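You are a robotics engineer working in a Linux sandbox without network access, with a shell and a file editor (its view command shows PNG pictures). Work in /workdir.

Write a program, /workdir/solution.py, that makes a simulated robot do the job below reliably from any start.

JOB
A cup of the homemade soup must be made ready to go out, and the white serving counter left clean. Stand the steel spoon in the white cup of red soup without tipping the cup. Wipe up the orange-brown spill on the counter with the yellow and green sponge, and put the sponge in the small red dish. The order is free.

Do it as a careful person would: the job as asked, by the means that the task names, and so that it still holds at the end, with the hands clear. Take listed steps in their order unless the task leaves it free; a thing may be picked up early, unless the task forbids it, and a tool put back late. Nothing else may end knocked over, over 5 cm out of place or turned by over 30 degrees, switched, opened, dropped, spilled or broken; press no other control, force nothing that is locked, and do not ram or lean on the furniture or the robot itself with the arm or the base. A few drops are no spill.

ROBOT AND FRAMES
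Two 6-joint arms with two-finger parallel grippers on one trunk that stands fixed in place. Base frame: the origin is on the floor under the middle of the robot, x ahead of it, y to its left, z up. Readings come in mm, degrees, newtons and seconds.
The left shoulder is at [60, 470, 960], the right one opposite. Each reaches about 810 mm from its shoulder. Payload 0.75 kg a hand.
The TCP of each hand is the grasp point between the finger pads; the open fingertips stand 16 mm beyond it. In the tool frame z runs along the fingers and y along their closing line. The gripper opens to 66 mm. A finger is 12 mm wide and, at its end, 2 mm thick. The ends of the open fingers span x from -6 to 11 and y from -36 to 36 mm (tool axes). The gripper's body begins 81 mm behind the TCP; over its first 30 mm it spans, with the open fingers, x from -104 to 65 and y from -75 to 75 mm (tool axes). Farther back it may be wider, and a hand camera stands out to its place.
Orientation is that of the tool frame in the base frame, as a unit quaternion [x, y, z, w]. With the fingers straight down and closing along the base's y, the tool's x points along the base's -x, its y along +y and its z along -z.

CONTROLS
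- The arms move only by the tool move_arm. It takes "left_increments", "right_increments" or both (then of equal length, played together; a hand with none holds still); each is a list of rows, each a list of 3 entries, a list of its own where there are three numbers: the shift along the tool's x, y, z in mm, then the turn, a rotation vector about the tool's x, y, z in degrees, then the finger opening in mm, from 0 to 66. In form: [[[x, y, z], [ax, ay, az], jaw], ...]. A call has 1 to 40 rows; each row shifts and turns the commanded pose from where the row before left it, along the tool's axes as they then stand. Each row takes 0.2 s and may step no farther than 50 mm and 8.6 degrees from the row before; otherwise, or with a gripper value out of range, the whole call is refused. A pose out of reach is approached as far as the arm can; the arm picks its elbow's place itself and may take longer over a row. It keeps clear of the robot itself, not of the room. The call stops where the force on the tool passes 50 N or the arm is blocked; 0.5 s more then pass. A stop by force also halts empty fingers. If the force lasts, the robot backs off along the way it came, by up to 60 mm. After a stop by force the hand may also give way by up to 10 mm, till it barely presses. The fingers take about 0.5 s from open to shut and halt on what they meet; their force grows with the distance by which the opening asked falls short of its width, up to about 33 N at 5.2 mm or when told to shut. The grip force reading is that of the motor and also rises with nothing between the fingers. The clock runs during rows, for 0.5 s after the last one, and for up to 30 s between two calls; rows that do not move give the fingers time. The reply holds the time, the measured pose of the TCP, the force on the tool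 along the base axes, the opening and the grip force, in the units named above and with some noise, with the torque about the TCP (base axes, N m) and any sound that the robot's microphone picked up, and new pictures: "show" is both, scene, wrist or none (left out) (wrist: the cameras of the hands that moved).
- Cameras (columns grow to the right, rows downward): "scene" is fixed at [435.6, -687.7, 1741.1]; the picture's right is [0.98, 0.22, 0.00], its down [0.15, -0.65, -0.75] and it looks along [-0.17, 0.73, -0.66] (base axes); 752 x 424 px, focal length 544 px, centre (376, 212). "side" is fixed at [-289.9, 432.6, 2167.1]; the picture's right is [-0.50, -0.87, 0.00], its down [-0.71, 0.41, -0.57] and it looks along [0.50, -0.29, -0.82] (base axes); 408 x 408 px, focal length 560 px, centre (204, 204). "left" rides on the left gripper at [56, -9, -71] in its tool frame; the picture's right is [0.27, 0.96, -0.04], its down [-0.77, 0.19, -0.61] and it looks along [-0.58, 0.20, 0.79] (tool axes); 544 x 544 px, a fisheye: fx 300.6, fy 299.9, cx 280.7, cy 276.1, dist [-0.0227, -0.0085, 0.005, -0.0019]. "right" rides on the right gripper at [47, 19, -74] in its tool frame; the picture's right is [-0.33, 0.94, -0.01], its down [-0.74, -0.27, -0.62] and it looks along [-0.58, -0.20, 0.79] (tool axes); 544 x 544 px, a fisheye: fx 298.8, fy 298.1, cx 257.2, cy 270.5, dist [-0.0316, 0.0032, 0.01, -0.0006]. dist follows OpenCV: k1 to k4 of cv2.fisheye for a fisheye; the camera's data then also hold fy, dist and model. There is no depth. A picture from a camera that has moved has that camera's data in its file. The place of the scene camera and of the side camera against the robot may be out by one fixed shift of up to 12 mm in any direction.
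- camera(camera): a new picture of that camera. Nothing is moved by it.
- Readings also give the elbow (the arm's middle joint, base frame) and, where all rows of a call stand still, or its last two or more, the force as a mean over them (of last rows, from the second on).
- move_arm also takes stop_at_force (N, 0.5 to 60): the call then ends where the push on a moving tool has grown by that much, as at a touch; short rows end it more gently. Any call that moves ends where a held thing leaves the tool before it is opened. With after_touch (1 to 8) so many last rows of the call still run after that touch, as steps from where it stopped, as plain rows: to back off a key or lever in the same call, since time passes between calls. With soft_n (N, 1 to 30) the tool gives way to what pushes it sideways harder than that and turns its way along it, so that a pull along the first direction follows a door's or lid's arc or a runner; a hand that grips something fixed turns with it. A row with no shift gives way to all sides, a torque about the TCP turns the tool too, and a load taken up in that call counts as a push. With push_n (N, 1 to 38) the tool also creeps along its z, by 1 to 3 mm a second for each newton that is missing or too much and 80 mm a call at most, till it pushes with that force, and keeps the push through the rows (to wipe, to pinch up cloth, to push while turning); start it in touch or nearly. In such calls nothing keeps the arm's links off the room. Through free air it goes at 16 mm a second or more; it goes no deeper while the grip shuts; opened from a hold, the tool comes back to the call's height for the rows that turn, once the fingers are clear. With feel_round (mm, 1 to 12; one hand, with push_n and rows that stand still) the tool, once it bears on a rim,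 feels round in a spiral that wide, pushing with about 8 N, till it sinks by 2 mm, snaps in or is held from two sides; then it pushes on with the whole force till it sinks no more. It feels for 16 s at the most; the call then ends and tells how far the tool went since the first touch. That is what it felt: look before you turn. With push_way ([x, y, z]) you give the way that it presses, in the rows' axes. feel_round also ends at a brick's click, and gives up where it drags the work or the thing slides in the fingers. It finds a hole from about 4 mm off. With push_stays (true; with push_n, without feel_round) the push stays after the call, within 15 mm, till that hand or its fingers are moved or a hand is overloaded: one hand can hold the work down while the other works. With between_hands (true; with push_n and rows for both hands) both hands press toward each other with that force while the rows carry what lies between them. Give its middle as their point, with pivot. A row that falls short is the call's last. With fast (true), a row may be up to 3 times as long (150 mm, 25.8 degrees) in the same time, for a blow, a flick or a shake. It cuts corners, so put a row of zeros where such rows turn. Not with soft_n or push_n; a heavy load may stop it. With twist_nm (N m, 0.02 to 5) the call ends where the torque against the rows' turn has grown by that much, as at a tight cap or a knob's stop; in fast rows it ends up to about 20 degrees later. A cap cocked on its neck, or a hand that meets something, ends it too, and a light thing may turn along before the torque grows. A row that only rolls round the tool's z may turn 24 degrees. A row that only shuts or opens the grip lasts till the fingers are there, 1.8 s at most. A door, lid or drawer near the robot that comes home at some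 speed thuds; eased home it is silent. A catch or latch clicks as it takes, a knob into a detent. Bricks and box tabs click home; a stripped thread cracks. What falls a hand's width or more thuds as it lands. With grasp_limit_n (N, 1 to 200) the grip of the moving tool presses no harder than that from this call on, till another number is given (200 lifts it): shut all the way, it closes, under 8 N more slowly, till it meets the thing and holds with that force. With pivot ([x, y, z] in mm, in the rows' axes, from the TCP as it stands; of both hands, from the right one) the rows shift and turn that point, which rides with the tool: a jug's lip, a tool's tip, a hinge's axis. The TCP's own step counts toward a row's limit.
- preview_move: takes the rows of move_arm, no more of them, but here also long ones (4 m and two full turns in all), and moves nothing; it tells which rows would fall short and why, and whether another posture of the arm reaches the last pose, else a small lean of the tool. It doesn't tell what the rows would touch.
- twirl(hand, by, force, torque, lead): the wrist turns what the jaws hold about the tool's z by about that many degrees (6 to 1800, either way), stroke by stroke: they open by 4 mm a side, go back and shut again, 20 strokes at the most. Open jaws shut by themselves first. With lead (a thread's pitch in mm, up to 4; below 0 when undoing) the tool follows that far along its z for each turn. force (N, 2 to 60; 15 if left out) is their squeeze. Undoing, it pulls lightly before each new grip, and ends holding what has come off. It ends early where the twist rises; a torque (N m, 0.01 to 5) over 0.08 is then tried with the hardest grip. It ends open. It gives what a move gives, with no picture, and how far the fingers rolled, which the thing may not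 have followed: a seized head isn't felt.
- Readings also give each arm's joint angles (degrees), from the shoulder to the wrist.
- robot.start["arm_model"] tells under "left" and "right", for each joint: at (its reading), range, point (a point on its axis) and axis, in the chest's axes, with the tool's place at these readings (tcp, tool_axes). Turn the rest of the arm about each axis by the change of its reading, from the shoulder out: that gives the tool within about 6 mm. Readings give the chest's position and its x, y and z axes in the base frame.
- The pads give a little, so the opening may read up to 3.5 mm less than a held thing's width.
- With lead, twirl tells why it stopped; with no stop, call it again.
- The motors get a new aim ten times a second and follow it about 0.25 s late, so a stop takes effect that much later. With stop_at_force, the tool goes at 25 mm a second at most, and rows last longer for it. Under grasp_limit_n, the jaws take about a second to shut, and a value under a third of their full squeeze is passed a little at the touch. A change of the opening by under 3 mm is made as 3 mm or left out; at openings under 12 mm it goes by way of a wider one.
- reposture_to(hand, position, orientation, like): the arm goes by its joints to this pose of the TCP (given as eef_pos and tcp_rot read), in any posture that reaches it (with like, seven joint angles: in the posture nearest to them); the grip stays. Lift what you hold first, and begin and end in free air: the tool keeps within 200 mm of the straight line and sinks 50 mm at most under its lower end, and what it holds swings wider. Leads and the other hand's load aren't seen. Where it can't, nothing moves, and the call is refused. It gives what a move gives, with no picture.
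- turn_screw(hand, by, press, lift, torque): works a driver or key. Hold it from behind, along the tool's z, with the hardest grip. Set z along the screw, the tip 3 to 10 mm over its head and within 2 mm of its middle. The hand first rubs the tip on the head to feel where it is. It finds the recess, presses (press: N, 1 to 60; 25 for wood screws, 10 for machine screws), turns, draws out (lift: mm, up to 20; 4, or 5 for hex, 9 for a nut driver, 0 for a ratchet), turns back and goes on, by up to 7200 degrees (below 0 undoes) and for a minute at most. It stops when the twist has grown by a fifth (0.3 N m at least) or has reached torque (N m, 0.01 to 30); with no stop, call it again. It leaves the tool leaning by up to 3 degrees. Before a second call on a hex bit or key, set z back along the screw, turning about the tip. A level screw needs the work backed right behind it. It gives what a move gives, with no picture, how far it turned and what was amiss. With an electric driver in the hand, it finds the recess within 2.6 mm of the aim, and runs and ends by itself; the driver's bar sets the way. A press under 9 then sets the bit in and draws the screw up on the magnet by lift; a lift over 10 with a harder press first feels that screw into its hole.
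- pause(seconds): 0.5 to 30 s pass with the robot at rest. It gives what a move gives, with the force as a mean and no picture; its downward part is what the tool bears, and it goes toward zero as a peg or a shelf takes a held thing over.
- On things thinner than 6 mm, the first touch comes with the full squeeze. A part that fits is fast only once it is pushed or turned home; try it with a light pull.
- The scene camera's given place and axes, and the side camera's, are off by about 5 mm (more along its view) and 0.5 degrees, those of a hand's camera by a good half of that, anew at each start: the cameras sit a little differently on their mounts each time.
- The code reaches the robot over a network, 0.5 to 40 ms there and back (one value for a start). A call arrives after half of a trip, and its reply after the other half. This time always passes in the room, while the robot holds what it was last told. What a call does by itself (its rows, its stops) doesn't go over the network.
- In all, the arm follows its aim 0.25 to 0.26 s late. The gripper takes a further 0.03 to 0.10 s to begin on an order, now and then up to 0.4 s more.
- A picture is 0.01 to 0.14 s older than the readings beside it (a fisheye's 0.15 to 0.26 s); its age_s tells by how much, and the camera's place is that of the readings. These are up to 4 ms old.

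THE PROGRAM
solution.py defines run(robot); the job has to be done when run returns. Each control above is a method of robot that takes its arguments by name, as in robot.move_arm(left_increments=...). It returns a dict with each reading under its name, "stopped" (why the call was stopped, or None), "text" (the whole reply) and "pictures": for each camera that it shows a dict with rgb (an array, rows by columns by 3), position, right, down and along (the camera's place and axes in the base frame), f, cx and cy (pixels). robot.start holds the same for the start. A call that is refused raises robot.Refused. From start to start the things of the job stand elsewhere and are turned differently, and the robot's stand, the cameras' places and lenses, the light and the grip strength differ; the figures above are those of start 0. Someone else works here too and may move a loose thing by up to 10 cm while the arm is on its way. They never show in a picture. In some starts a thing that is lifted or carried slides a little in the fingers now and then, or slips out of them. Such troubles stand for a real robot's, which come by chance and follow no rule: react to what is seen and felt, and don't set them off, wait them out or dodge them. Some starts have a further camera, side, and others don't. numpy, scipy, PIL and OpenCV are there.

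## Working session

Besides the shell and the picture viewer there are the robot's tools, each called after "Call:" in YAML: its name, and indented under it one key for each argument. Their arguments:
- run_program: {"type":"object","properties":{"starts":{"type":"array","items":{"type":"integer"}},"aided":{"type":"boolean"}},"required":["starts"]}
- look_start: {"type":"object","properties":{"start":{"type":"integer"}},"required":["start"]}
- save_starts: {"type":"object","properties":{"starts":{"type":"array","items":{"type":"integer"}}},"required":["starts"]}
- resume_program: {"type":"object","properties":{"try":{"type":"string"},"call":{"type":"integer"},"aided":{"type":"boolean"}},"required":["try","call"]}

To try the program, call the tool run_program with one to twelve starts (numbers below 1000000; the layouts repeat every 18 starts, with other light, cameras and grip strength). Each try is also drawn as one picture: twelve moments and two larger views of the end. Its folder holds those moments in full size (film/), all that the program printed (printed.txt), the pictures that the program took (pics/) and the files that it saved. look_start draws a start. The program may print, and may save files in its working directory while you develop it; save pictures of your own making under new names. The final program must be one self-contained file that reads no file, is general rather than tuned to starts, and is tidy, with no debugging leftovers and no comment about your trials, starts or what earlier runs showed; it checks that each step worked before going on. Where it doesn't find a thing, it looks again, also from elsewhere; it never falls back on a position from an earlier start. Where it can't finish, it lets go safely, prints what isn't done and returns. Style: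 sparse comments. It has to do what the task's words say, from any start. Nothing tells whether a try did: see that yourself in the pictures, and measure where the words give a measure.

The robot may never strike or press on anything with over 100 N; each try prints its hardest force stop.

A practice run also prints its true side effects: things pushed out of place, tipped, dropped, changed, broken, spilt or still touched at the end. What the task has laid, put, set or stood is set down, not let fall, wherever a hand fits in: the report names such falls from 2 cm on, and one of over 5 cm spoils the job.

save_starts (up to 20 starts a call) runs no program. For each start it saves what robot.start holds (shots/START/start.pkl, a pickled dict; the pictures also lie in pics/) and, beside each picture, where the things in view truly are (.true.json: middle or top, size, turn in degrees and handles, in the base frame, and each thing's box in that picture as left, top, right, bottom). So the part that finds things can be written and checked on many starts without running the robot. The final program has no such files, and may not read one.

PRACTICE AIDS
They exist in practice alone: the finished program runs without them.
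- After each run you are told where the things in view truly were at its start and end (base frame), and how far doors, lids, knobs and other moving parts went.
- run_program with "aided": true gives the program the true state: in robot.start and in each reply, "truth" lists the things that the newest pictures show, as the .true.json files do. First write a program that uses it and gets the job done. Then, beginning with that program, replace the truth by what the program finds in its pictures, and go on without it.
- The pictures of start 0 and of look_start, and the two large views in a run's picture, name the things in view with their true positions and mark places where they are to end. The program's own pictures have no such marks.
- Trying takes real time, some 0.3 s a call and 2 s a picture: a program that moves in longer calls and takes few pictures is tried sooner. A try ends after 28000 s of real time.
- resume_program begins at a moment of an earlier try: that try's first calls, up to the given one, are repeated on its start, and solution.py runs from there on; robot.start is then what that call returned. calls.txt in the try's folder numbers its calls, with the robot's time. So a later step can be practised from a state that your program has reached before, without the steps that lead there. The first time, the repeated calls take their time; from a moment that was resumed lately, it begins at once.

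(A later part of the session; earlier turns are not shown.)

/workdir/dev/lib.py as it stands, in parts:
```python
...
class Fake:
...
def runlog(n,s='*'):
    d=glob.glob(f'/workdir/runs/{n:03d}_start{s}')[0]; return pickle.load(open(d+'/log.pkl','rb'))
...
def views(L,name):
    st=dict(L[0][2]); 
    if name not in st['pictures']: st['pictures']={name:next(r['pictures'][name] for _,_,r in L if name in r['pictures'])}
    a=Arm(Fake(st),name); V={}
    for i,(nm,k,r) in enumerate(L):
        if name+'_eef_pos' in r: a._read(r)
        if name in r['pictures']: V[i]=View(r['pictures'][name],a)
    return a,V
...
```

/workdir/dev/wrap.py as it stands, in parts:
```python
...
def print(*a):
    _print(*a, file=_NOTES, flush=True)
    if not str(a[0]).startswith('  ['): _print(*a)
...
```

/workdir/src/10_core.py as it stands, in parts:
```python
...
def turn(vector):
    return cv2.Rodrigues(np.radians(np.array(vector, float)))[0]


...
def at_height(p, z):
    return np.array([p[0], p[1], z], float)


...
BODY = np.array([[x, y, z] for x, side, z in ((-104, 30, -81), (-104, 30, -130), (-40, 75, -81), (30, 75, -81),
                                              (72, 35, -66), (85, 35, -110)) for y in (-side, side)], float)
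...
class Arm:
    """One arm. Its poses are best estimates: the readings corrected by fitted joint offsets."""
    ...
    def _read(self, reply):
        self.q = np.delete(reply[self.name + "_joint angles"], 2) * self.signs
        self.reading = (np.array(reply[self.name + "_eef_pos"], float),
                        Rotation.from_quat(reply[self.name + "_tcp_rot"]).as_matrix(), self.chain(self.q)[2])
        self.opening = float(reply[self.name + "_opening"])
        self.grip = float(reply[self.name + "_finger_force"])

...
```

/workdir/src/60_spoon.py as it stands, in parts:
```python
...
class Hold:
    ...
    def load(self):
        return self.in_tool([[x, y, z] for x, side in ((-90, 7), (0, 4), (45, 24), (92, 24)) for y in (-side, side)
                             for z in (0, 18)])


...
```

```bash
cd /workdir && cp -r src src_r34; for s in 10 6 8; do echo == $s; sed -n '/cup 1/,$p' runs/034_start$s/notes.txt | cut -c1-130 | head -62; done
```

```text
== 10
105 cup 1  [505.5 42.4 965.1] 117.6 [76.9 81.8] [0.0 0.0 -0.1 0.8 -1.4 0.4] miss 0.52 0.31
105 cup 1  [505.3 42.6 965.1] 60.0 [76.9 81.9] [0.0 -0.0 -0.1 0.8 -1.4 0.4] miss 0.51 0.31
108 cup 2  [500.3 42.9 966.2] 60.0 [76.9 81.8] [0.0 -0.3 -0.3 1.3 -0.9 -0.5] miss 0.59 0.41
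111 cup 3  [499.5 38.8 965.3] 60.0 [76.1 80.7] [0.0 -0.3 -0.2 1.1 -0.6 1.1] miss 0.65 0.37
111 release 0.82 [42.6 44.0 55.2 67.3 33.6 102.5]
114 cup 4  [495.8 34.5 970.7] 60.0 [73.7 78.1] [0.0 -0.1 -0.9 1.1 0.3 1.0] miss 1.28 0.65
114 cup 4 mouth [498.3 35.4 974.7] 60.0 [74.1 80.2] [0.0 -0.0 -1.0 0.8 -0.3 1.1] miss 0.73 0.72
114 release 0.50 [42.3 42.1 57.4 67.5 33.6 102.5]
117 cup 4  [496.4 36.0 972.7] 60.0 [73.2 80.4] [0.0 0.1 -1.6 1.1 0.6 0.8] miss 1.25 1.67
117 cup 4 mouth [497.9 35.7 972.2] 60.0 [74.2 80.0] [0.0 0.1 -1.1 0.9 -0.0 1.1] miss 0.71 0.85
120 spoon ([331.2 -128.9 937.1] 95.0 0.67)
123 spoon ([333.2 -132.9 937.1] 95.0 0.58)
123 style right (-20 -20 0)
127 spoon ([331.5 -125.0 937.1] 95.0 0.66)
130 spoon ([331.5 -125.0 937.1] 95.0 0.67)
144 shut [-5.4 0.6 -3.4] 7.00 933.7
147 hold 7.00 32.6 0.45 -18 -22
148 release 0.13 [42.1 41.6 60.3 74.6 32.4 95.3]
154 hold 6.50 33.0 0.51 -14 -14
154 below 2074 0
154 release 4.19 [54.1 40.1 58.4 -50.9 28.9 -124.2]
  [call 155: right hand out of reach, approached as far as the arm can: row 6 (row 6: joint 6 at its end (1 is at the shoulder); s
Trouble: a pose is out of reach
156 release 1.15 [54.1 40.1 58.4 -50.9 28.9 -124.2]
  [call 157: right hand out of reach, approached as far as the arm can: row 1 (row 1: joint 6 at its end (1 is at the shoulder); s
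Trouble: a pose is out of reach
158 release 1.15 [54.1 40.1 58.4 -50.9 28.9 -124.2]
  [call 159: right hand out of reach, approached as far as the arm can: row 1 (row 1: joint 6 at its end (1 is at the shoulder); s
Trouble: a pose is out of reach
160 release 1.15 [54.1 40.1 58.4 -50.9 28.9 -124.2]
  [call 161: right hand out of reach, approached as far as the arm can: row 1 (row 1: joint 6 at its end (1 is at the shoulder); s
Trouble: a pose is out of reach
162 release 1.15 [54.1 40.1 58.4 -50.9 28.9 -124.2]
  [call 163: right hand out of reach, approached as far as the arm can: row 1 (row 1: joint 6 at its end (1 is at the shoulder); s
Trouble: a pose is out of reach
164 release 1.15 [54.1 40.1 58.4 -50.9 28.9 -124.2]
  [call 165: right hand out of reach, approached as far as the arm can: row 1 (row 1: joint 6 at its end (1 is at the shoulder); s
Trouble: a pose is out of reach
166 release 1.15 [54.1 40.1 58.4 -50.9 28.9 -124.2]
  [call 167: right hand out of reach, approached as far as the arm can: row 1 (row 1: joint 6 at its end (1 is at the shoulder); s
Trouble: a pose is out of reach
168 release 1.15 [54.1 40.1 58.4 -50.9 28.9 -124.2]
  [call 169: right hand out of reach, approached as far as the arm can: row 1 (row 1: joint 6 at its end (1 is at the shoulder); s
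Trouble: a pose is out of reach
170 release 1.15 [54.1 40.1 58.4 -50.9 28.9 -124.2]
  [call 171: right hand out of reach, approached as far as the arm can: row 1 (row 1: joint 6 at its end (1 is at the shoulder); s
Trouble: a pose is out of reach
172 release 1.15 [54.1 40.1 58.4 -50.9 28.9 -124.2]
  [call 173: right hand out of reach, approached as far as the arm can: row 1 (row 1: joint 6 at its end (1 is at the shoulder); s
Trouble: a pose is out of reach
  [call 175: right hand out of reach, approached as far as the arm can: row 1 (row 1: joint 6 at its end (1 is at the shoulder); s
Trouble: a pose is out of reach
  [call 176: heard: thud]
Not done: the spoon does not stand in the cup
== 6
106 cup 1  [568.3 -78.8 967.6] 158.5 [76.9 81.8] [0.0 0.1 -0.0 0.6 -0.8 0.3] miss 0.46 0.13
106 cup 1  [568.3 -78.8 967.6] 126.1 [76.9 81.8] [0.0 0.1 -0.0 0.6 -0.8 0.3] miss 0.46 0.13
109 cup 2  [564.6 -80.8 967.1] 158.5 [77.2 81.9] [0.0 -0.4 -0.1 0.5 0.2 0.3] miss 0.56 0.20
112 cup 3  [563.3 -86.2 967.8] 158.5 [77.0 81.3] [0.0 -0.6 0.0 0.1 0.7 1.8] miss 0.63 0.71
112 release 2.21 [37.7 33.6 62.9 -19.2 31.8 -142.5]
115 cup 4  [559.3 -89.4 970.9] 158.5 [74.4 78.8] [-0.0 -0.4 -0.6 0.0 1.4 2.0] miss 1.14 0.93
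115 cup 4 mouth [562.2 -87.0 974.4] 158.5 [74.6 80.2] [0.0 -0.2 -0.4 0.1 0.5 2.0] miss 0.67 0.58
115 release 3.46 [37.8 32.3 64.0 -19.3 32.2 -142.4]
118 cup 4  [562.2 -87.0 971.8] 158.5 [74.5 81.0] [0.0 0.0 -1.2 0.0 1.1 2.1] miss 1.41 1.38
118 cup 4 mouth [562.6 -87.4 973.3] 158.5 [74.7 80.5] [0.0 0.1 -1.0 0.0 0.9 2.0] miss 0.63 1.09
121 spoon ([407.3 -60.5 937.9] 85.0 0.75)
124 spoon ([405.3 -60.5 937.9] 85.0 0.79)
124 style right (-20 -10 0)
128 spoon ([404.6 -54.5 937.9] 87.0 0.67)
132 spoon ([406.8 -52.7 937.9] 85.0 0.70)
140 shut [-0.0 0.7 -4.2] 7.00 934.0
  [141 row 2 (right hand): the held thing left the tool]
Trouble: the spoon has slipped out
145 release 2.83 [37.8 32.1 64.6 -19.2 31.7 -142.6]
148 cup 1  [579.3 -84.8 969.3] 111.4 [74.7 80.5] [0.0 0.1 -1.0 -0.1 0.9 1.9] miss 1.03 0.05
148 cup 1  [579.3 -84.8 969.3] 158.5 [74.7 80.5] [0.0 0.1 -1.0 -0.1 0.9 1.9] miss 1.03 0.05
148 cup 1 mouth [578.7 -85.5 969.7] 158.5 [74.8 80.6] [0.0 0.4 -0.8 0.0 0.9 2.0] miss 0.38 0.47
148 release 4.65 [36.8 35.2 59.1 -17.1 33.2 -145.2]
151 cup 2  [579.1 -85.9 969.4] 158.5 [74.4 81.0] [0.0 0.2 -0.9 -0.0 0.9 2.0] miss 1.40 0.12
151 cup 2 mouth [579.2 -85.9 969.6] 158.5 [74.8 80.6] [0.0 0.4 -0.8 -0.0 0.9 2.0] miss 0.38 0.36
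154 spoon ([404.8 -68.7 934.3] 85.0 0.79)
157 spoon ([404.8 -70.7 934.3] 85.0 0.78)
157 style right (-20 -10 0)
161 spoon ([403.3 -64.5 934.3] 85.0 0.69)
165 spoon ([405.3 -64.7 934.3] 83.0 0.71)
178 shut [0.4 -0.0 -4.0] 7.30 930.5
181 hold 7.30 26.6 0.61 -21 -8
182 release 2.47 [41.5 37.7 57.8 -40.6 35.1 -132.9]
187 hold 7.00 25.8 0.78 -19 -8
187 below 44 1024
187 glance 0.64 [-146.6 55.7 150.8]
190 hold 7.00 26.1 0.75 -20 -6
190 cup 1  [612.4 -61.4 965.9] 89.7 [74.8 80.6] [0.0 0.4 -0.9 -0.6 0.8 1.7] miss 0.63 0.49
190 cup 1  [612.4 -61.4 965.9] 158.5 [74.8 80.6] [0.0 0.4 -0.9 -0.6 0.8 1.7] miss 0.63 0.49
190 glance 0.48 [-146.4 55.8 157.4]
193 hold 7.00 26.4 0.80 -21 -4
193 cup 2  [611.6 -61.7 966.2] 89.7 [74.9 80.5] [0.0 0.4 -0.7 -0.6 0.6 1.8] miss 0.68 0.64
193 release 5.98 [38.7 38.8 59.7 -49.4 27.7 -98.2]
198 hold 7.00 26.1 0.81 -20 -6
198 below 0 0
198 glance 0.81 [-119.1 95.7 161.4]
201 hold 6.70 26.1 0.76 -15 -4
201 cup 1  [611.2 -62.7 966.4] 110.9 [74.9 80.6] [0.0 0.6 -0.7 -0.7 0.5 1.7] miss 0.60 0.13
201 cup 1  [611.2 -62.7 966.4] 89.7 [74.9 80.6] [0.0 0.6 -0.7 -0.7 0.5 1.7] miss 0.60 0.13
201 release 6.21 [39.1 38.0 61.6 -51.5 27.2 -95.6]
206 hold 6.20 26.3 0.69 -9 -4
206 below 0 78
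206 release 8.48 [39.5 37.7 63.0 -53.6 26.9 -93.2]
214 TRUE down [46.0 -17.0 83.0] 145.0 63 believed [34.8 -19.1 80.0] 61.5
219 TRUE away [38.0 -19.0 65.0] 145.0 44 believed
223 cup 1  [605.8 -67.2 966.5] 97.3 [74.8 80.6] [0.0 0.6 -0.6 -0.3 0.7 2.0] miss 0.58 0.52
223 cup 1  [605.8 -67.2 966.5] 110.9 [74.8 80.6] [0.0 0.6 -0.6 -0.3 0.7 2.0] miss 0.58 0.52
223 neck 35.0 12.4
The job is done.
== 8
112 cup 1  [451.0 3.5 1008.2] 173.7 [76.5 81.3] [-0.0 -0.3 -0.3 3.9 -0.8 1.7] miss 0.67 2.14
112 cup 1  [451.0 3.5 1008.2] 30.3 [76.5 81.3] [-0.0 -0.3 -0.3 3.9 -0.8 1.7] miss 0.67 2.14
115 cup 2  [448.2 7.1 1009.5] 30.3 [77.6 82.2] [0.0 -0.5 -0.4 4.0 -0.1 1.6] miss 0.64 2.30
118 cup 3  [448.3 6.0 1009.5] 30.3 [78.6 83.0] [0.0 -0.9 -0.3 4.2 0.3 1.7] miss 0.55 2.91
118 release 2.98 [50.7 29.2 62.5 -18.4 36.7 -148.5]
121 cup 4  [449.0 4.8 1008.8] 30.3 [77.5 82.6] [-0.0 -0.8 -0.4 4.0 0.3 2.2] miss 0.84 2.84
121 cup 4 mouth [450.8 9.0 1010.1] 30.3 [78.3 84.3] [0.1 -0.6 -0.2 4.1 -0.7 2.1] miss 0.71 2.63
121 release 4.95 [50.5 30.1 60.3 -17.9 38.6 -149.4]
124 cup 4  [450.8 6.6 1009.6] 30.3 [77.3 84.3] [-0.0 -0.6 -0.8 4.0 0.0 2.3] miss 1.25 2.85
124 cup 4 mouth [451.2 7.7 1009.9] 30.3 [77.9 83.9] [0.0 -0.6 -0.2 4.0 -0.5 2.2] miss 0.54 2.54
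127 spoon ([253.4 -172.6 973.1] 270.0 0.45)
130 spoon ([251.4 -168.6 973.1] 275.0 0.34)
130 style right (-20 -10 0)
134 spoon ([249.4 -184.6 973.1] 270.0 0.69)
137 spoon ([249.4 -185.6 973.1] 270.0 0.84)
155 shut [-4.6 1.1 -5.1] 8.20 968.1
  [157 row 1 (right hand): the held thing left the tool]
Trouble: the spoon has slipped out
160 release 1.00 [55.7 30.8 63.4 -45.0 35.9 -133.7]
164 cup 1  [449.4 8.5 1004.9] 164.4 [77.9 83.8] [0.0 -0.6 -0.2 3.9 -0.5 2.2] miss 0.97 0.01
164 cup 1  [449.4 8.5 1004.9] 30.3 [77.9 83.8] [0.0 -0.6 -0.2 3.9 -0.5 2.2] miss 0.97 0.01
164 cup 1 mouth [450.2 9.0 1005.4] 30.3 [78.0 84.0] [0.0 -0.2 0.0 4.0 -0.5 2.2] miss 0.35 0.61
164 release 0.00 [55.9 30.7 63.6 -45.8 35.5 -132.7]
167 cup 2  [448.5 6.4 1005.0] 30.3 [77.4 84.6] [0.0 -0.5 -0.4 4.0 0.1 2.1] miss 1.75 0.33
167 cup 2 mouth [450.1 8.2 1005.2] 30.3 [78.0 84.1] [0.0 -0.4 -0.1 3.9 -0.5 2.2] miss 0.47 0.21
171 spoon ([247.4 -169.6 968.3] 275.0 0.41)
174 spoon ([247.4 -161.6 968.3] 270.0 0.38)
174 style right (-20 -10 0)
178 spoon ([243.6 -184.5 968.3] 268.0 0.64)
181 spoon ([244.6 -183.5 968.3] 269.0 0.84)
197 shut [-4.6 2.0 -2.2] 8.20 966.0
200 hold 8.20 30.8 0.70 -27 0
201 release 5.77 [51.1 23.6 74.7 -42.0 28.0 -110.6]
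207 hold 7.80 30.5 0.65 -21 -2
207 below 0 0
207 glance 0.81 [-144.5 48.3 158.9]
210 hold 7.80 31.3 0.76 -20 -2
210 cup 1  [450.1 10.2 1003.1] 122.8 [78.1 84.0] [0.1 -0.3 -0.0 3.5 -0.6 2.0] miss 0.64 0.41
210 cup 1  [450.1 10.2 1003.1] 30.3 [78.1 84.0] [0.1 -0.3 -0.0 3.5 -0.6 2.0] miss 0.64 0.41
210 release 3.21 [51.0 28.9 64.0 -21.0 34.2 -145.5]
214 hold 7.60 31.1 0.81 -19 0
214 below 0 0
214 release 3.11 [50.8 29.5 62.0 -18.1 37.1 -148.2]
Trouble: the hand does not get to its place
217 release 2.98 [50.8 29.5 62.0 -18.1 37.1 -148.2]
221 hold 7.60 31.2 0.67 -18 -2
221 below 41 0
221 glance 0.81 [-145.8 53.2 156.1]
224 hold 7.60 30.9 0.82 -19 0
224 cup 1  [450.2 11.3 1003.3] 51.6 [78.1 84.1] [0.1 -0.1 0.0 3.3 -0.8 1.9] miss 0.68 0.12
224 cup 1  [450.2 11.3 1003.3] 122.8 [78.1 84.1] [0.1 -0.1 0.0 3.3 -0.8 1.9] miss 0.68 0.12
224 release 3.36 [50.8 29.6 61.5 -18.0 37.5 -148.2]
229 hold 7.60 31.5 0.57 -19 0
229 below 44 0
229 release 3.36 [50.8 29.6 61.5 -18.0 37.5 -148.2]
236 TRUE down [44.0 15.0 85.0] -165.0 49 believed [42.4 11.6 83.5] 53.7
241 TRUE away [41.0 11.0 67.0] -163.0 43 believed
245 cup 1  [451.9 7.3 1003.5] 124.5 [78.1 84.1] [0.1 -0.0 0.1 3.6 -0.6 2.1] miss 0.52 0.31
245 cup 1  [451.9 7.3 1003.5] 122.8 [78.1 84.1] [0.1 -0.0 0.1 3.6 -0.6 2.1] miss 0.52 0.31
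245 neck 26.1 11.0
The job is done.
```

```bash
cd /workdir/dev && cat > path.py <<'E'
import sys
from lib import *
# path.py run start arm a b : commanded path's lowest point and distance from the cup
n,s,name,a,b=int(sys.argv[1]),sys.argv[2],sys.argv[3],int(sys.argv[4]),int(sys.argv[5]); L=runlog(n,s)
arm,_=views(L[:1],name); aim=arm.reading[:2]; cup=None
for i,(nm,k,r) in enumerate(L[:b+1]):
    for t in r.get('truth') or []:
        if t['name']=='soup cup' and 'top' not in t: cup=at_height(t['centre'],t['foot_top_z'][0])
    rows=k.get(name+'_increments')
    if not rows:
        if i>=a: print(i,nm,cup)
        continue
    lows=[]
    for d,w,j in rows:
        aim=aim[0]+aim[1]@d,aim[1]@turn(w)
        if i>=a:
            P=aim[0]+np.r_[BODY,[[0,-36,16],[0,36,16]]]@aim[1].T-cup; m=np.argmin(P[:,2]); lows.append('%d/%d'%(P[m,2],np.hypot(*P[m,:2])))
    arm._read(r)
    if r['stopped'] or 'out of reach' in r['text']: aim=arm.reading[:2]
    if i>=a: print(i,len(rows),arm.reading[0]-cup,'lag',aim[0]-arm.reading[0],'q',arm.q,'F',r[name+'_wrist_force'],' '.join(lows) if len(rows)>1 else '')
E
python3 path.py 34 6 right 112 122; python3 path.py 34 6 right 141 151;  python3 path.py 34 6 right 179 187; python3 path.py 34 10 right 152 159; python3 path.py 34 8 right 211 219
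```

```text
112 camera [563. -89. 930.]
113 32 [ 55.1   3.8 157.7] lag [-5.2 -1.6 23.2] q [  37.4   36.9   43.9  -12.8   48.9 -149.8] F [27.7, 20.7, 9.3] 103/87 103/86 104/86 106/85 107/85 110/85 112/85 115/85 118/85 119/24 116/25 114/26 113/27 111/29 110/31 110/34 110/36 110/39 111/43 112/46 114/49 117/53 120/56 124/59 128/62 133/65 138/68 144/87 141/86 140/86 141/86 141/86
114 1 [ 55.1   3.8 157.7] lag [-5.2 -1.6 23.2] q [  37.4   36.9   43.9  -12.8   48.9 -149.8] F [27.4, 21.2, 8.4] 
115 camera [563. -89. 930.]
116 3 [ 48.7   0.9 124.3] lag [-4.1 -1.3 21.2] q [  37.5   34.1   55.2  -14.5   40.8 -147.5] F [24.9, 18.9, 4.5] 123/82 112/92 106/92
117 1 [ 48.7   0.9 123.8] lag [-4.1 -1.3 21.7] q [  37.5   34.1   55.3  -14.5   40.6 -147.5] F [25.6, 18.3, 5.6] 
118 camera [563. -89. 930.]
119 24 [-164.6   10.6  189.4] lag [-3.3 -3.  12.5] q [ 49.2  33.4  29.2  -0.1 106.9 -38. ] F [13.0, 14.8, 7.5] 104/89 110/93 116/99 119/44 119/33 120/22 120/14 122/15 123/24 125/35 127/48 130/61 133/74 137/87 141/100 145/114 149/127 154/140 159/152 164/165 170/177 175/189 181/201 181/201
120 1 [-164.6   10.6  189.4] lag [-3.3 -3.  12.5] q [ 49.2  33.4  29.2  -0.1 106.9 -38. ] F [17.6, 18.9, 11.0] 
121 camera [563. -89. 930.]
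122 4 [-162.8    2.1  143.2] lag [ 1.3 -1.1 -4. ] q [ 48.3  33.7  37.5   0.1 105.2 -38.7] F [7.7, 9.0, 8.4] 169/198 145/197 121/196 121/196
141 2 [-158.7   20.2   56.5] lag [0. 0. 0.] q [ 51.4  49.   27.3  -5.9 111.9 -37.3] F [-5.0, -7.1, -2.2] 20/123 35/123
142 1 [-158.7   20.2   56.5] lag [0. 0. 0.] q [ 51.4  49.   27.3  -5.9 111.9 -37.3] F [-4.0, -5.9, -3.8] 
143 camera [563. -89. 930.]
144 3 [-158.8   20.1   56.6] lag [ 0.1  0.1 -0.1] q [ 51.4  48.9  27.3  -5.9 111.9 -37.3] F [-8.3, -10.7, -4.4] 40/123 40/123 40/123
145 1 [-158.8   20.1   56.6] lag [ 0.1  0.1 -0.1] q [ 51.4  48.9  27.3  -5.9 111.9 -37.3] F [-7.1, -11.3, -4.9] 
146 25 [ 31.9   0.4 164.3] lag [-2.9 -2.9 20.7] q [  37.7   34.8   46.5  -13.1   48.2 -149.9] F [23.9, 19.0, 7.2] 40/139 41/201 42/190 43/179 45/168 47/156 49/144 52/132 55/120 58/107 62/95 67/83 72/70 78/58 84/46 91/35 99/25 107/18 116/17 125/23 135/32 140/116 142/110 145/105 145/105
147 1 [ 32.    0.2 164.4] lag [-3.  -2.7 20.6] q [  37.7   34.8   46.5  -13.1   48.2 -149.9] F [22.6, 17.8, 6.5] 
148 camera [579. -87. 930.]
149 3 [ 43.3  -1.7 149.6] lag [ 1.1  0.6 -2.7] q [  36.7   34.9   50.6  -13.5   41.4 -149.3] F [9.6, 8.2, 7.4] 129/103 111/92 106/92
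150 1 [ 43.4  -1.6 149.5] lag [ 1.   0.5 -2.6] q [  36.7   34.9   50.6  -13.5   41.4 -149.3] F [9.4, 7.8, 6.9] 
151 camera [579. -87. 930.]
179 2 [-176.9    4.8   38.3] lag [ 2.   0.3 -5.5] q [ 50.6  42.9  42.2  -5.4 103.6 -35.5] F [-19.0, -24.1, -6.8] 1/139 16/139
180 1 [-176.8    4.9   38.6] lag [ 1.9  0.2 -5.8] q [ 50.6  43.   42.   -5.4 103.6 -35.5] F [-19.4, -23.5, -7.9] 
181 camera [579. -87. 930.]
182 3 [-153.8    5.    38.7] lag [ 0.9 -0.9 -0.8] q [ 48.8  48.7  31.2  -5.8 108.  -37.8] F [6.2, 7.2, 4.1] 16/139 19/128 21/117
183 28 [ 15.6  -2.  163. ] lag [-2.1 -3.4 23.1] q [  41.5   41.1   38.6  -29.1   49.8 -147.8] F [27.7, 26.1, 7.9] 33/149 34/209 35/197 36/186 38/174 40/161 43/149 46/137 51/124 55/112 61/99 67/88 74/76 82/65 91/55 100/47 110/41 121/37 125/143 126/140 128/136 130/132 132/129 134/126 137/123 140/120 142/112 137/113
184 4 [ 14.6  -6.9 182. ] lag [-3.8 -2.4 27. ] q [  41.4   39.7   38.4  -30.    49.8 -147.5] F [15.9, 14.1, 0.9] 137/113 146/113 155/114 155/114
185 3 [ 14.3  -5.8 191.9] lag [-4.6 -1.8 27.9] q [  41.4   39.2   38.1  -30.    49.2 -147.5] F [1.6, 0.2, -9.1] 160/113 164/114 164/114
186 1 [ 14.3  -5.8 191.9] lag [-4.6 -1.8 27.9] q [  41.4   39.2   38.1  -30.    49.2 -147.5] F [2.0, 1.1, -8.6] 
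187 camera [609. -68. 930.]
152 3 [ 13.   42.  173.8] lag [-7.4 -0.9 31.3] q [ 42.   40.3  46.8  55.9  38.9 118.1] F [23.5, 19.8, 3.7] 131/71 126/72 126/72
153 1 [ 13.   42.  173.8] lag [-7.4 -0.9 31.3] q [ 42.   40.3  46.8  55.9  38.9 118.1] F [23.7, 18.9, 4.2] 
154 camera [496.  32. 929.]
155 9 [ 29.5  28.1 176.6] lag [0. 0. 0.] q [ 48.3  34.6  54.5   4.2  22.2 174.9] F [21.7, 21.4, 5.1] 132/71 133/74 134/77 135/79 136/80 138/81 139/82 140/81 140/81
156 1 [ 29.2  28.4 176.5] lag [ 0.3 -0.3  0.1] q [ 48.4  34.6  54.6   3.8  22.  175.1] F [21.9, 21.3, 5.3] 
157 7 [ 29.1  28.5 176.5] lag [0. 0. 0.] q [ 48.4  34.6  54.6   3.9  22.  175.1] F [17.2, 20.9, 3.1] 111/77 113/78 116/79 118/79 121/80 123/80 116/80
158 1 [ 29.   28.6 176.6] lag [ 0.1 -0.1 -0.1] q [ 48.4  34.6  54.6   4.   22.  175.1] F [17.3, 21.2, 2.7] 
159 7 [ 28.7  28.8 176.3] lag [0. 0. 0.] q [ 48.4  34.6  54.7   4.2  22.  174.8] F [20.4, 23.2, 4.8] 111/77 113/78 116/79 118/79 121/80 123/80 116/80
211 14 [ 44.8  18.4 189.3] lag [ 1.   0.8 -3.5] q [  51.1   31.5   42.5  -15.9   52.5 -152.3] F [3.8, 4.1, 8.1] 144/257 144/239 145/222 145/205 145/189 146/172 146/156 147/141 148/126 148/112 149/100 150/90 150/83 143/83
212 3 [ 45.6  19.5 185.6] lag [ 1.1  0.4 -3.4] q [  51.    31.5   43.2  -15.4   51.7 -152.8] F [2.5, 3.7, 7.4] 143/83 139/82 139/82
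213 1 [ 45.6  19.5 185.5] lag [ 1.1  0.4 -3.3] q [  51.    31.5   43.2  -15.4   51.7 -152.8] F [2.3, 3.1, 6.0] 
214 camera [460.  -6. 965.]
215 4 [ 46.7  21.6 165.4] lag [ 0.8 -1.1 -5.5] q [  50.9   32.7   43.8  -15.1   52.2 -153. ] F [0.7, 2.8, 3.3] 132/80 128/81 123/83 123/83
216 4 [ 45.9  20.4 160. ] lag [-3.  -6.4 24.5] q [  50.8   32.6   44.5  -14.4   52.4 -153.3] F [15.1, 18.6, 6.3] 131/84 138/86 144/89 144/89
217 3 [ 42.1  14.5 222.2] lag [ 0.8 -0.5  0.6] q [  50.7   36.2   26.7  -12.6   64.  -156.6] F [-16.2, -19.2, -14.4] 156/89 169/89 182/89
218 4 [ 50.5  22.9 159.8] lag [-5.1 -4.4 25.4] q [  50.7   35.8   38.4  -13.8   56.7 -154.3] F [21.6, 26.5, 12.1] 181/89 168/87 154/85 146/85
219 5 [ 45.8  17.9 186.1] lag [-6.1 -4.6 24.2] q [  50.7   32.9   39.7  -13.9   55.3 -154.1] F [21.0, 26.5, 12.1] 146/85 153/87 159/89 166/90 166/90
```

View /workdir/runs/034_start6/film.png

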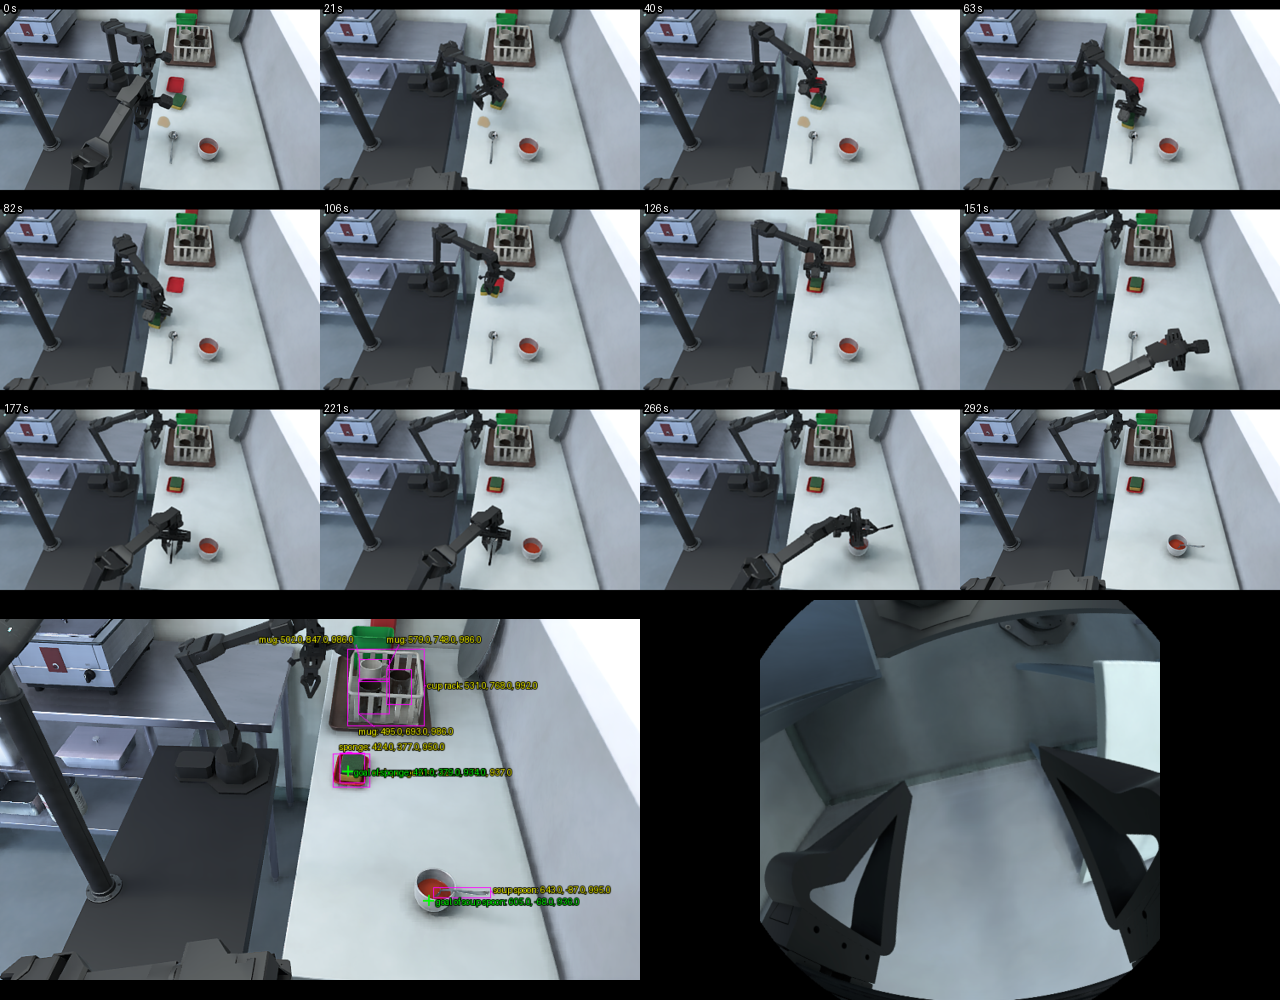

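```bash
cd /workdir && for s in 1 3; do grep -E 'spoon|style|shut|hold|TRUE [da]|below' runs/034_start$s/notes.txt; done; for s in 2 5 7 12 13 16 17; do echo == $s;  grep -E 'style|shut|hold|TRUE [da]|below|neck' runs/034_start$s/notes.txt; done; cd dev; python3 - <<'E'
from lib import *
a=Arm(Fake(load(0)),'right'); print(a.limits,a.links,a.crook)
E
```

```text
118 spoon ([318.5 -92.0 985.7] 270.0 0.67)
121 spoon ([318.5 -86.0 985.7] 275.0 0.54)
121 style right (-20 0 0)
125 spoon ([334.3 -104.1 985.7] 266.0 0.42)
129 spoon None
Trouble: the spoon is not under the hand
142 spoon ([340.3 -8.1 985.3] 270.0 0.70)
145 spoon ([340.3 -6.1 985.3] 270.0 0.57)
145 style right (-20 -20 8)
150 spoon ([339.3 -6.1 985.3] 270.0 0.50)
153 spoon ([339.3 -6.1 985.3] 270.0 0.75)
169 shut [-0.1 -0.2 0.0] 8.00 982.8
173 hold 8.00 33.3 0.63 -25 -14
180 hold 8.00 32.8 0.70 -25 -16
180 below 27 0
183 hold 8.00 33.3 0.58 -25 -16
187 hold 8.00 33.0 0.76 -24 -14
187 below 0 0
194 TRUE down [40.0 27.0 85.0] -154.0 47 believed [38.1 23.6 83.5] 50.9
199 TRUE away [39.0 19.0 67.0] -155.0 43 believed
117 spoon ([375.7 128.0 988.8] 270.0 0.54)
120 spoon ([375.7 128.0 988.8] 270.0 0.48)
120 style left (-20 0 0)
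124 spoon None
Trouble: the spoon is not under the hand
136 spoon ([409.7 204.0 988.8] 270.0 0.44)
139 spoon ([407.7 210.0 988.8] 270.0 0.79)
139 style left (-20 0 0)
143 spoon ([408.5 214.1 988.8] 273.0 0.50)
147 spoon ([407.5 211.1 988.8] 271.0 0.63)
162 shut [-0.7 0.1 -6.0] 8.10 983.4
165 hold 8.10 28.6 0.63 -18 -2
172 hold 8.10 27.5 0.63 -18 0
172 below 1934 0
181 TRUE down [0.0 -42.0 86.0] 88.0 59 believed [-0.8 -44.1 90.3] 53.7
186 TRUE away [1.0 -43.0 67.0] 91.0 43 believed
== 2
125 style right (-20 0 0)
148 shut [0.0 -0.9 -3.4] 7.40 938.3
151 hold 7.40 21.5 0.78 -20 0
157 hold 7.40 22.0 0.75 -20 4
157 below 277 0
165 TRUE down [42.0 1.0 81.0] -180.0 52 believed [37.9 0.3 81.1] 51.2
170 TRUE away [41.0 -1.0 63.0] 179.0 43 believed
174 neck 23.9 8.21
== 5
125 style left (-20 0 0)
143 shut [0.2 0.9 -3.7] 7.10 931.7
146 hold 7.10 25.9 0.63 -22 8
152 hold 7.10 25.7 0.46 -22 6
152 below 1517 0
160 TRUE down [-44.0 -17.0 85.0] 43.0 63 believed [-35.3 -19.4 82.3] 71.6
165 TRUE away [-32.0 -25.0 64.0] 36.0 43 believed
169 neck 34.8 9.53
== 7
127 style right (-20 -10 0)
150 shut [-1.4 0.8 -2.2] 7.40 924.8
153 hold 7.40 28.9 0.51 -22 -10
160 hold 7.20 28.9 0.45 -22 -4
160 below 488 0
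168 TRUE down [38.0 22.0 83.0] -148.0 49 believed [35.0 18.9 82.3] 51.2
173 TRUE away [35.0 20.0 64.0] -149.0 43 believed
177 neck 24.2 8.42
== 12
129 style right (-20 -10 8)
152 shut [0.3 0.8 -0.8] 8.10 978.9
155 hold 7.80 33.0 0.88 -24 -6
161 hold 7.80 32.7 0.63 -23 -8
161 below 26 0
164 hold 7.80 32.6 0.69 -22 -8
168 hold 7.80 33.3 0.60 -22 -8
168 below 0 0
177 TRUE down [45.0 2.0 87.0] 176.0 49 believed [44.6 -0.3 87.7] 51.2
182 TRUE away [43.0 -3.0 67.0] 177.0 43 believed
186 neck 26.2 10.9
== 13
120 style right (-20 -20 0)
142 shut [-0.6 0.2 -2.6] 7.60 967.8
145 hold 7.60 32.8 0.82 -22 -16
152 hold 7.10 33.1 0.79 -15 -16
152 below 13 0
157 hold 7.10 33.0 0.95 -15 -16
163 hold 6.90 32.9 0.77 -13 -14
163 below 21 0
172 TRUE down [44.0 9.0 81.0] -165.0 49 believed [41.2 10.5 79.7] 50.7
177 TRUE away [41.0 11.0 67.0] -163.0 43 believed
181 neck 25.4 14.4
== 16
120 style right (-20 -10 0)
144 shut [0.3 -2.7 -6.3] 7.60 970.1
147 hold 7.60 33.1 0.37 -19 -12
153 hold 7.60 32.8 0.64 -17 -6
153 below 0 0
156 hold 7.20 33.3 0.91 -14 -4
161 hold 7.20 32.7 0.84 -14 -4
161 below 0 0
170 TRUE down [36.0 -21.0 86.0] 150.0 60 believed [36.4 -21.8 84.6] 61.5
175 TRUE away [40.0 -15.0 67.0] 161.0 44 believed
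179 neck 41.5 11.1
== 17
124 style right (-20 0 0)
150 shut [0.2 -0.4 -3.4] 7.10 938.2
153 hold 7.10 32.4 0.66 -21 2
159 hold 6.50 32.8 0.71 -16 8
159 below 367 0
166 TRUE down [0.0 45.0 82.0] -93.0 51 believed [-1.1 39.5 81.7] 53.9
171 TRUE away [3.0 41.0 63.0] -95.0 43 believed
175 neck 32.5 12.0
[[-175.  175.]
 [-104.   70.]
 [   2.  178.]
 [-175.  175.]
 [-105.  126.]
 [-175.  175.]] (305.82388722923525, 300.0054332841323, 199.70733586926644) -11.216729179409015
```

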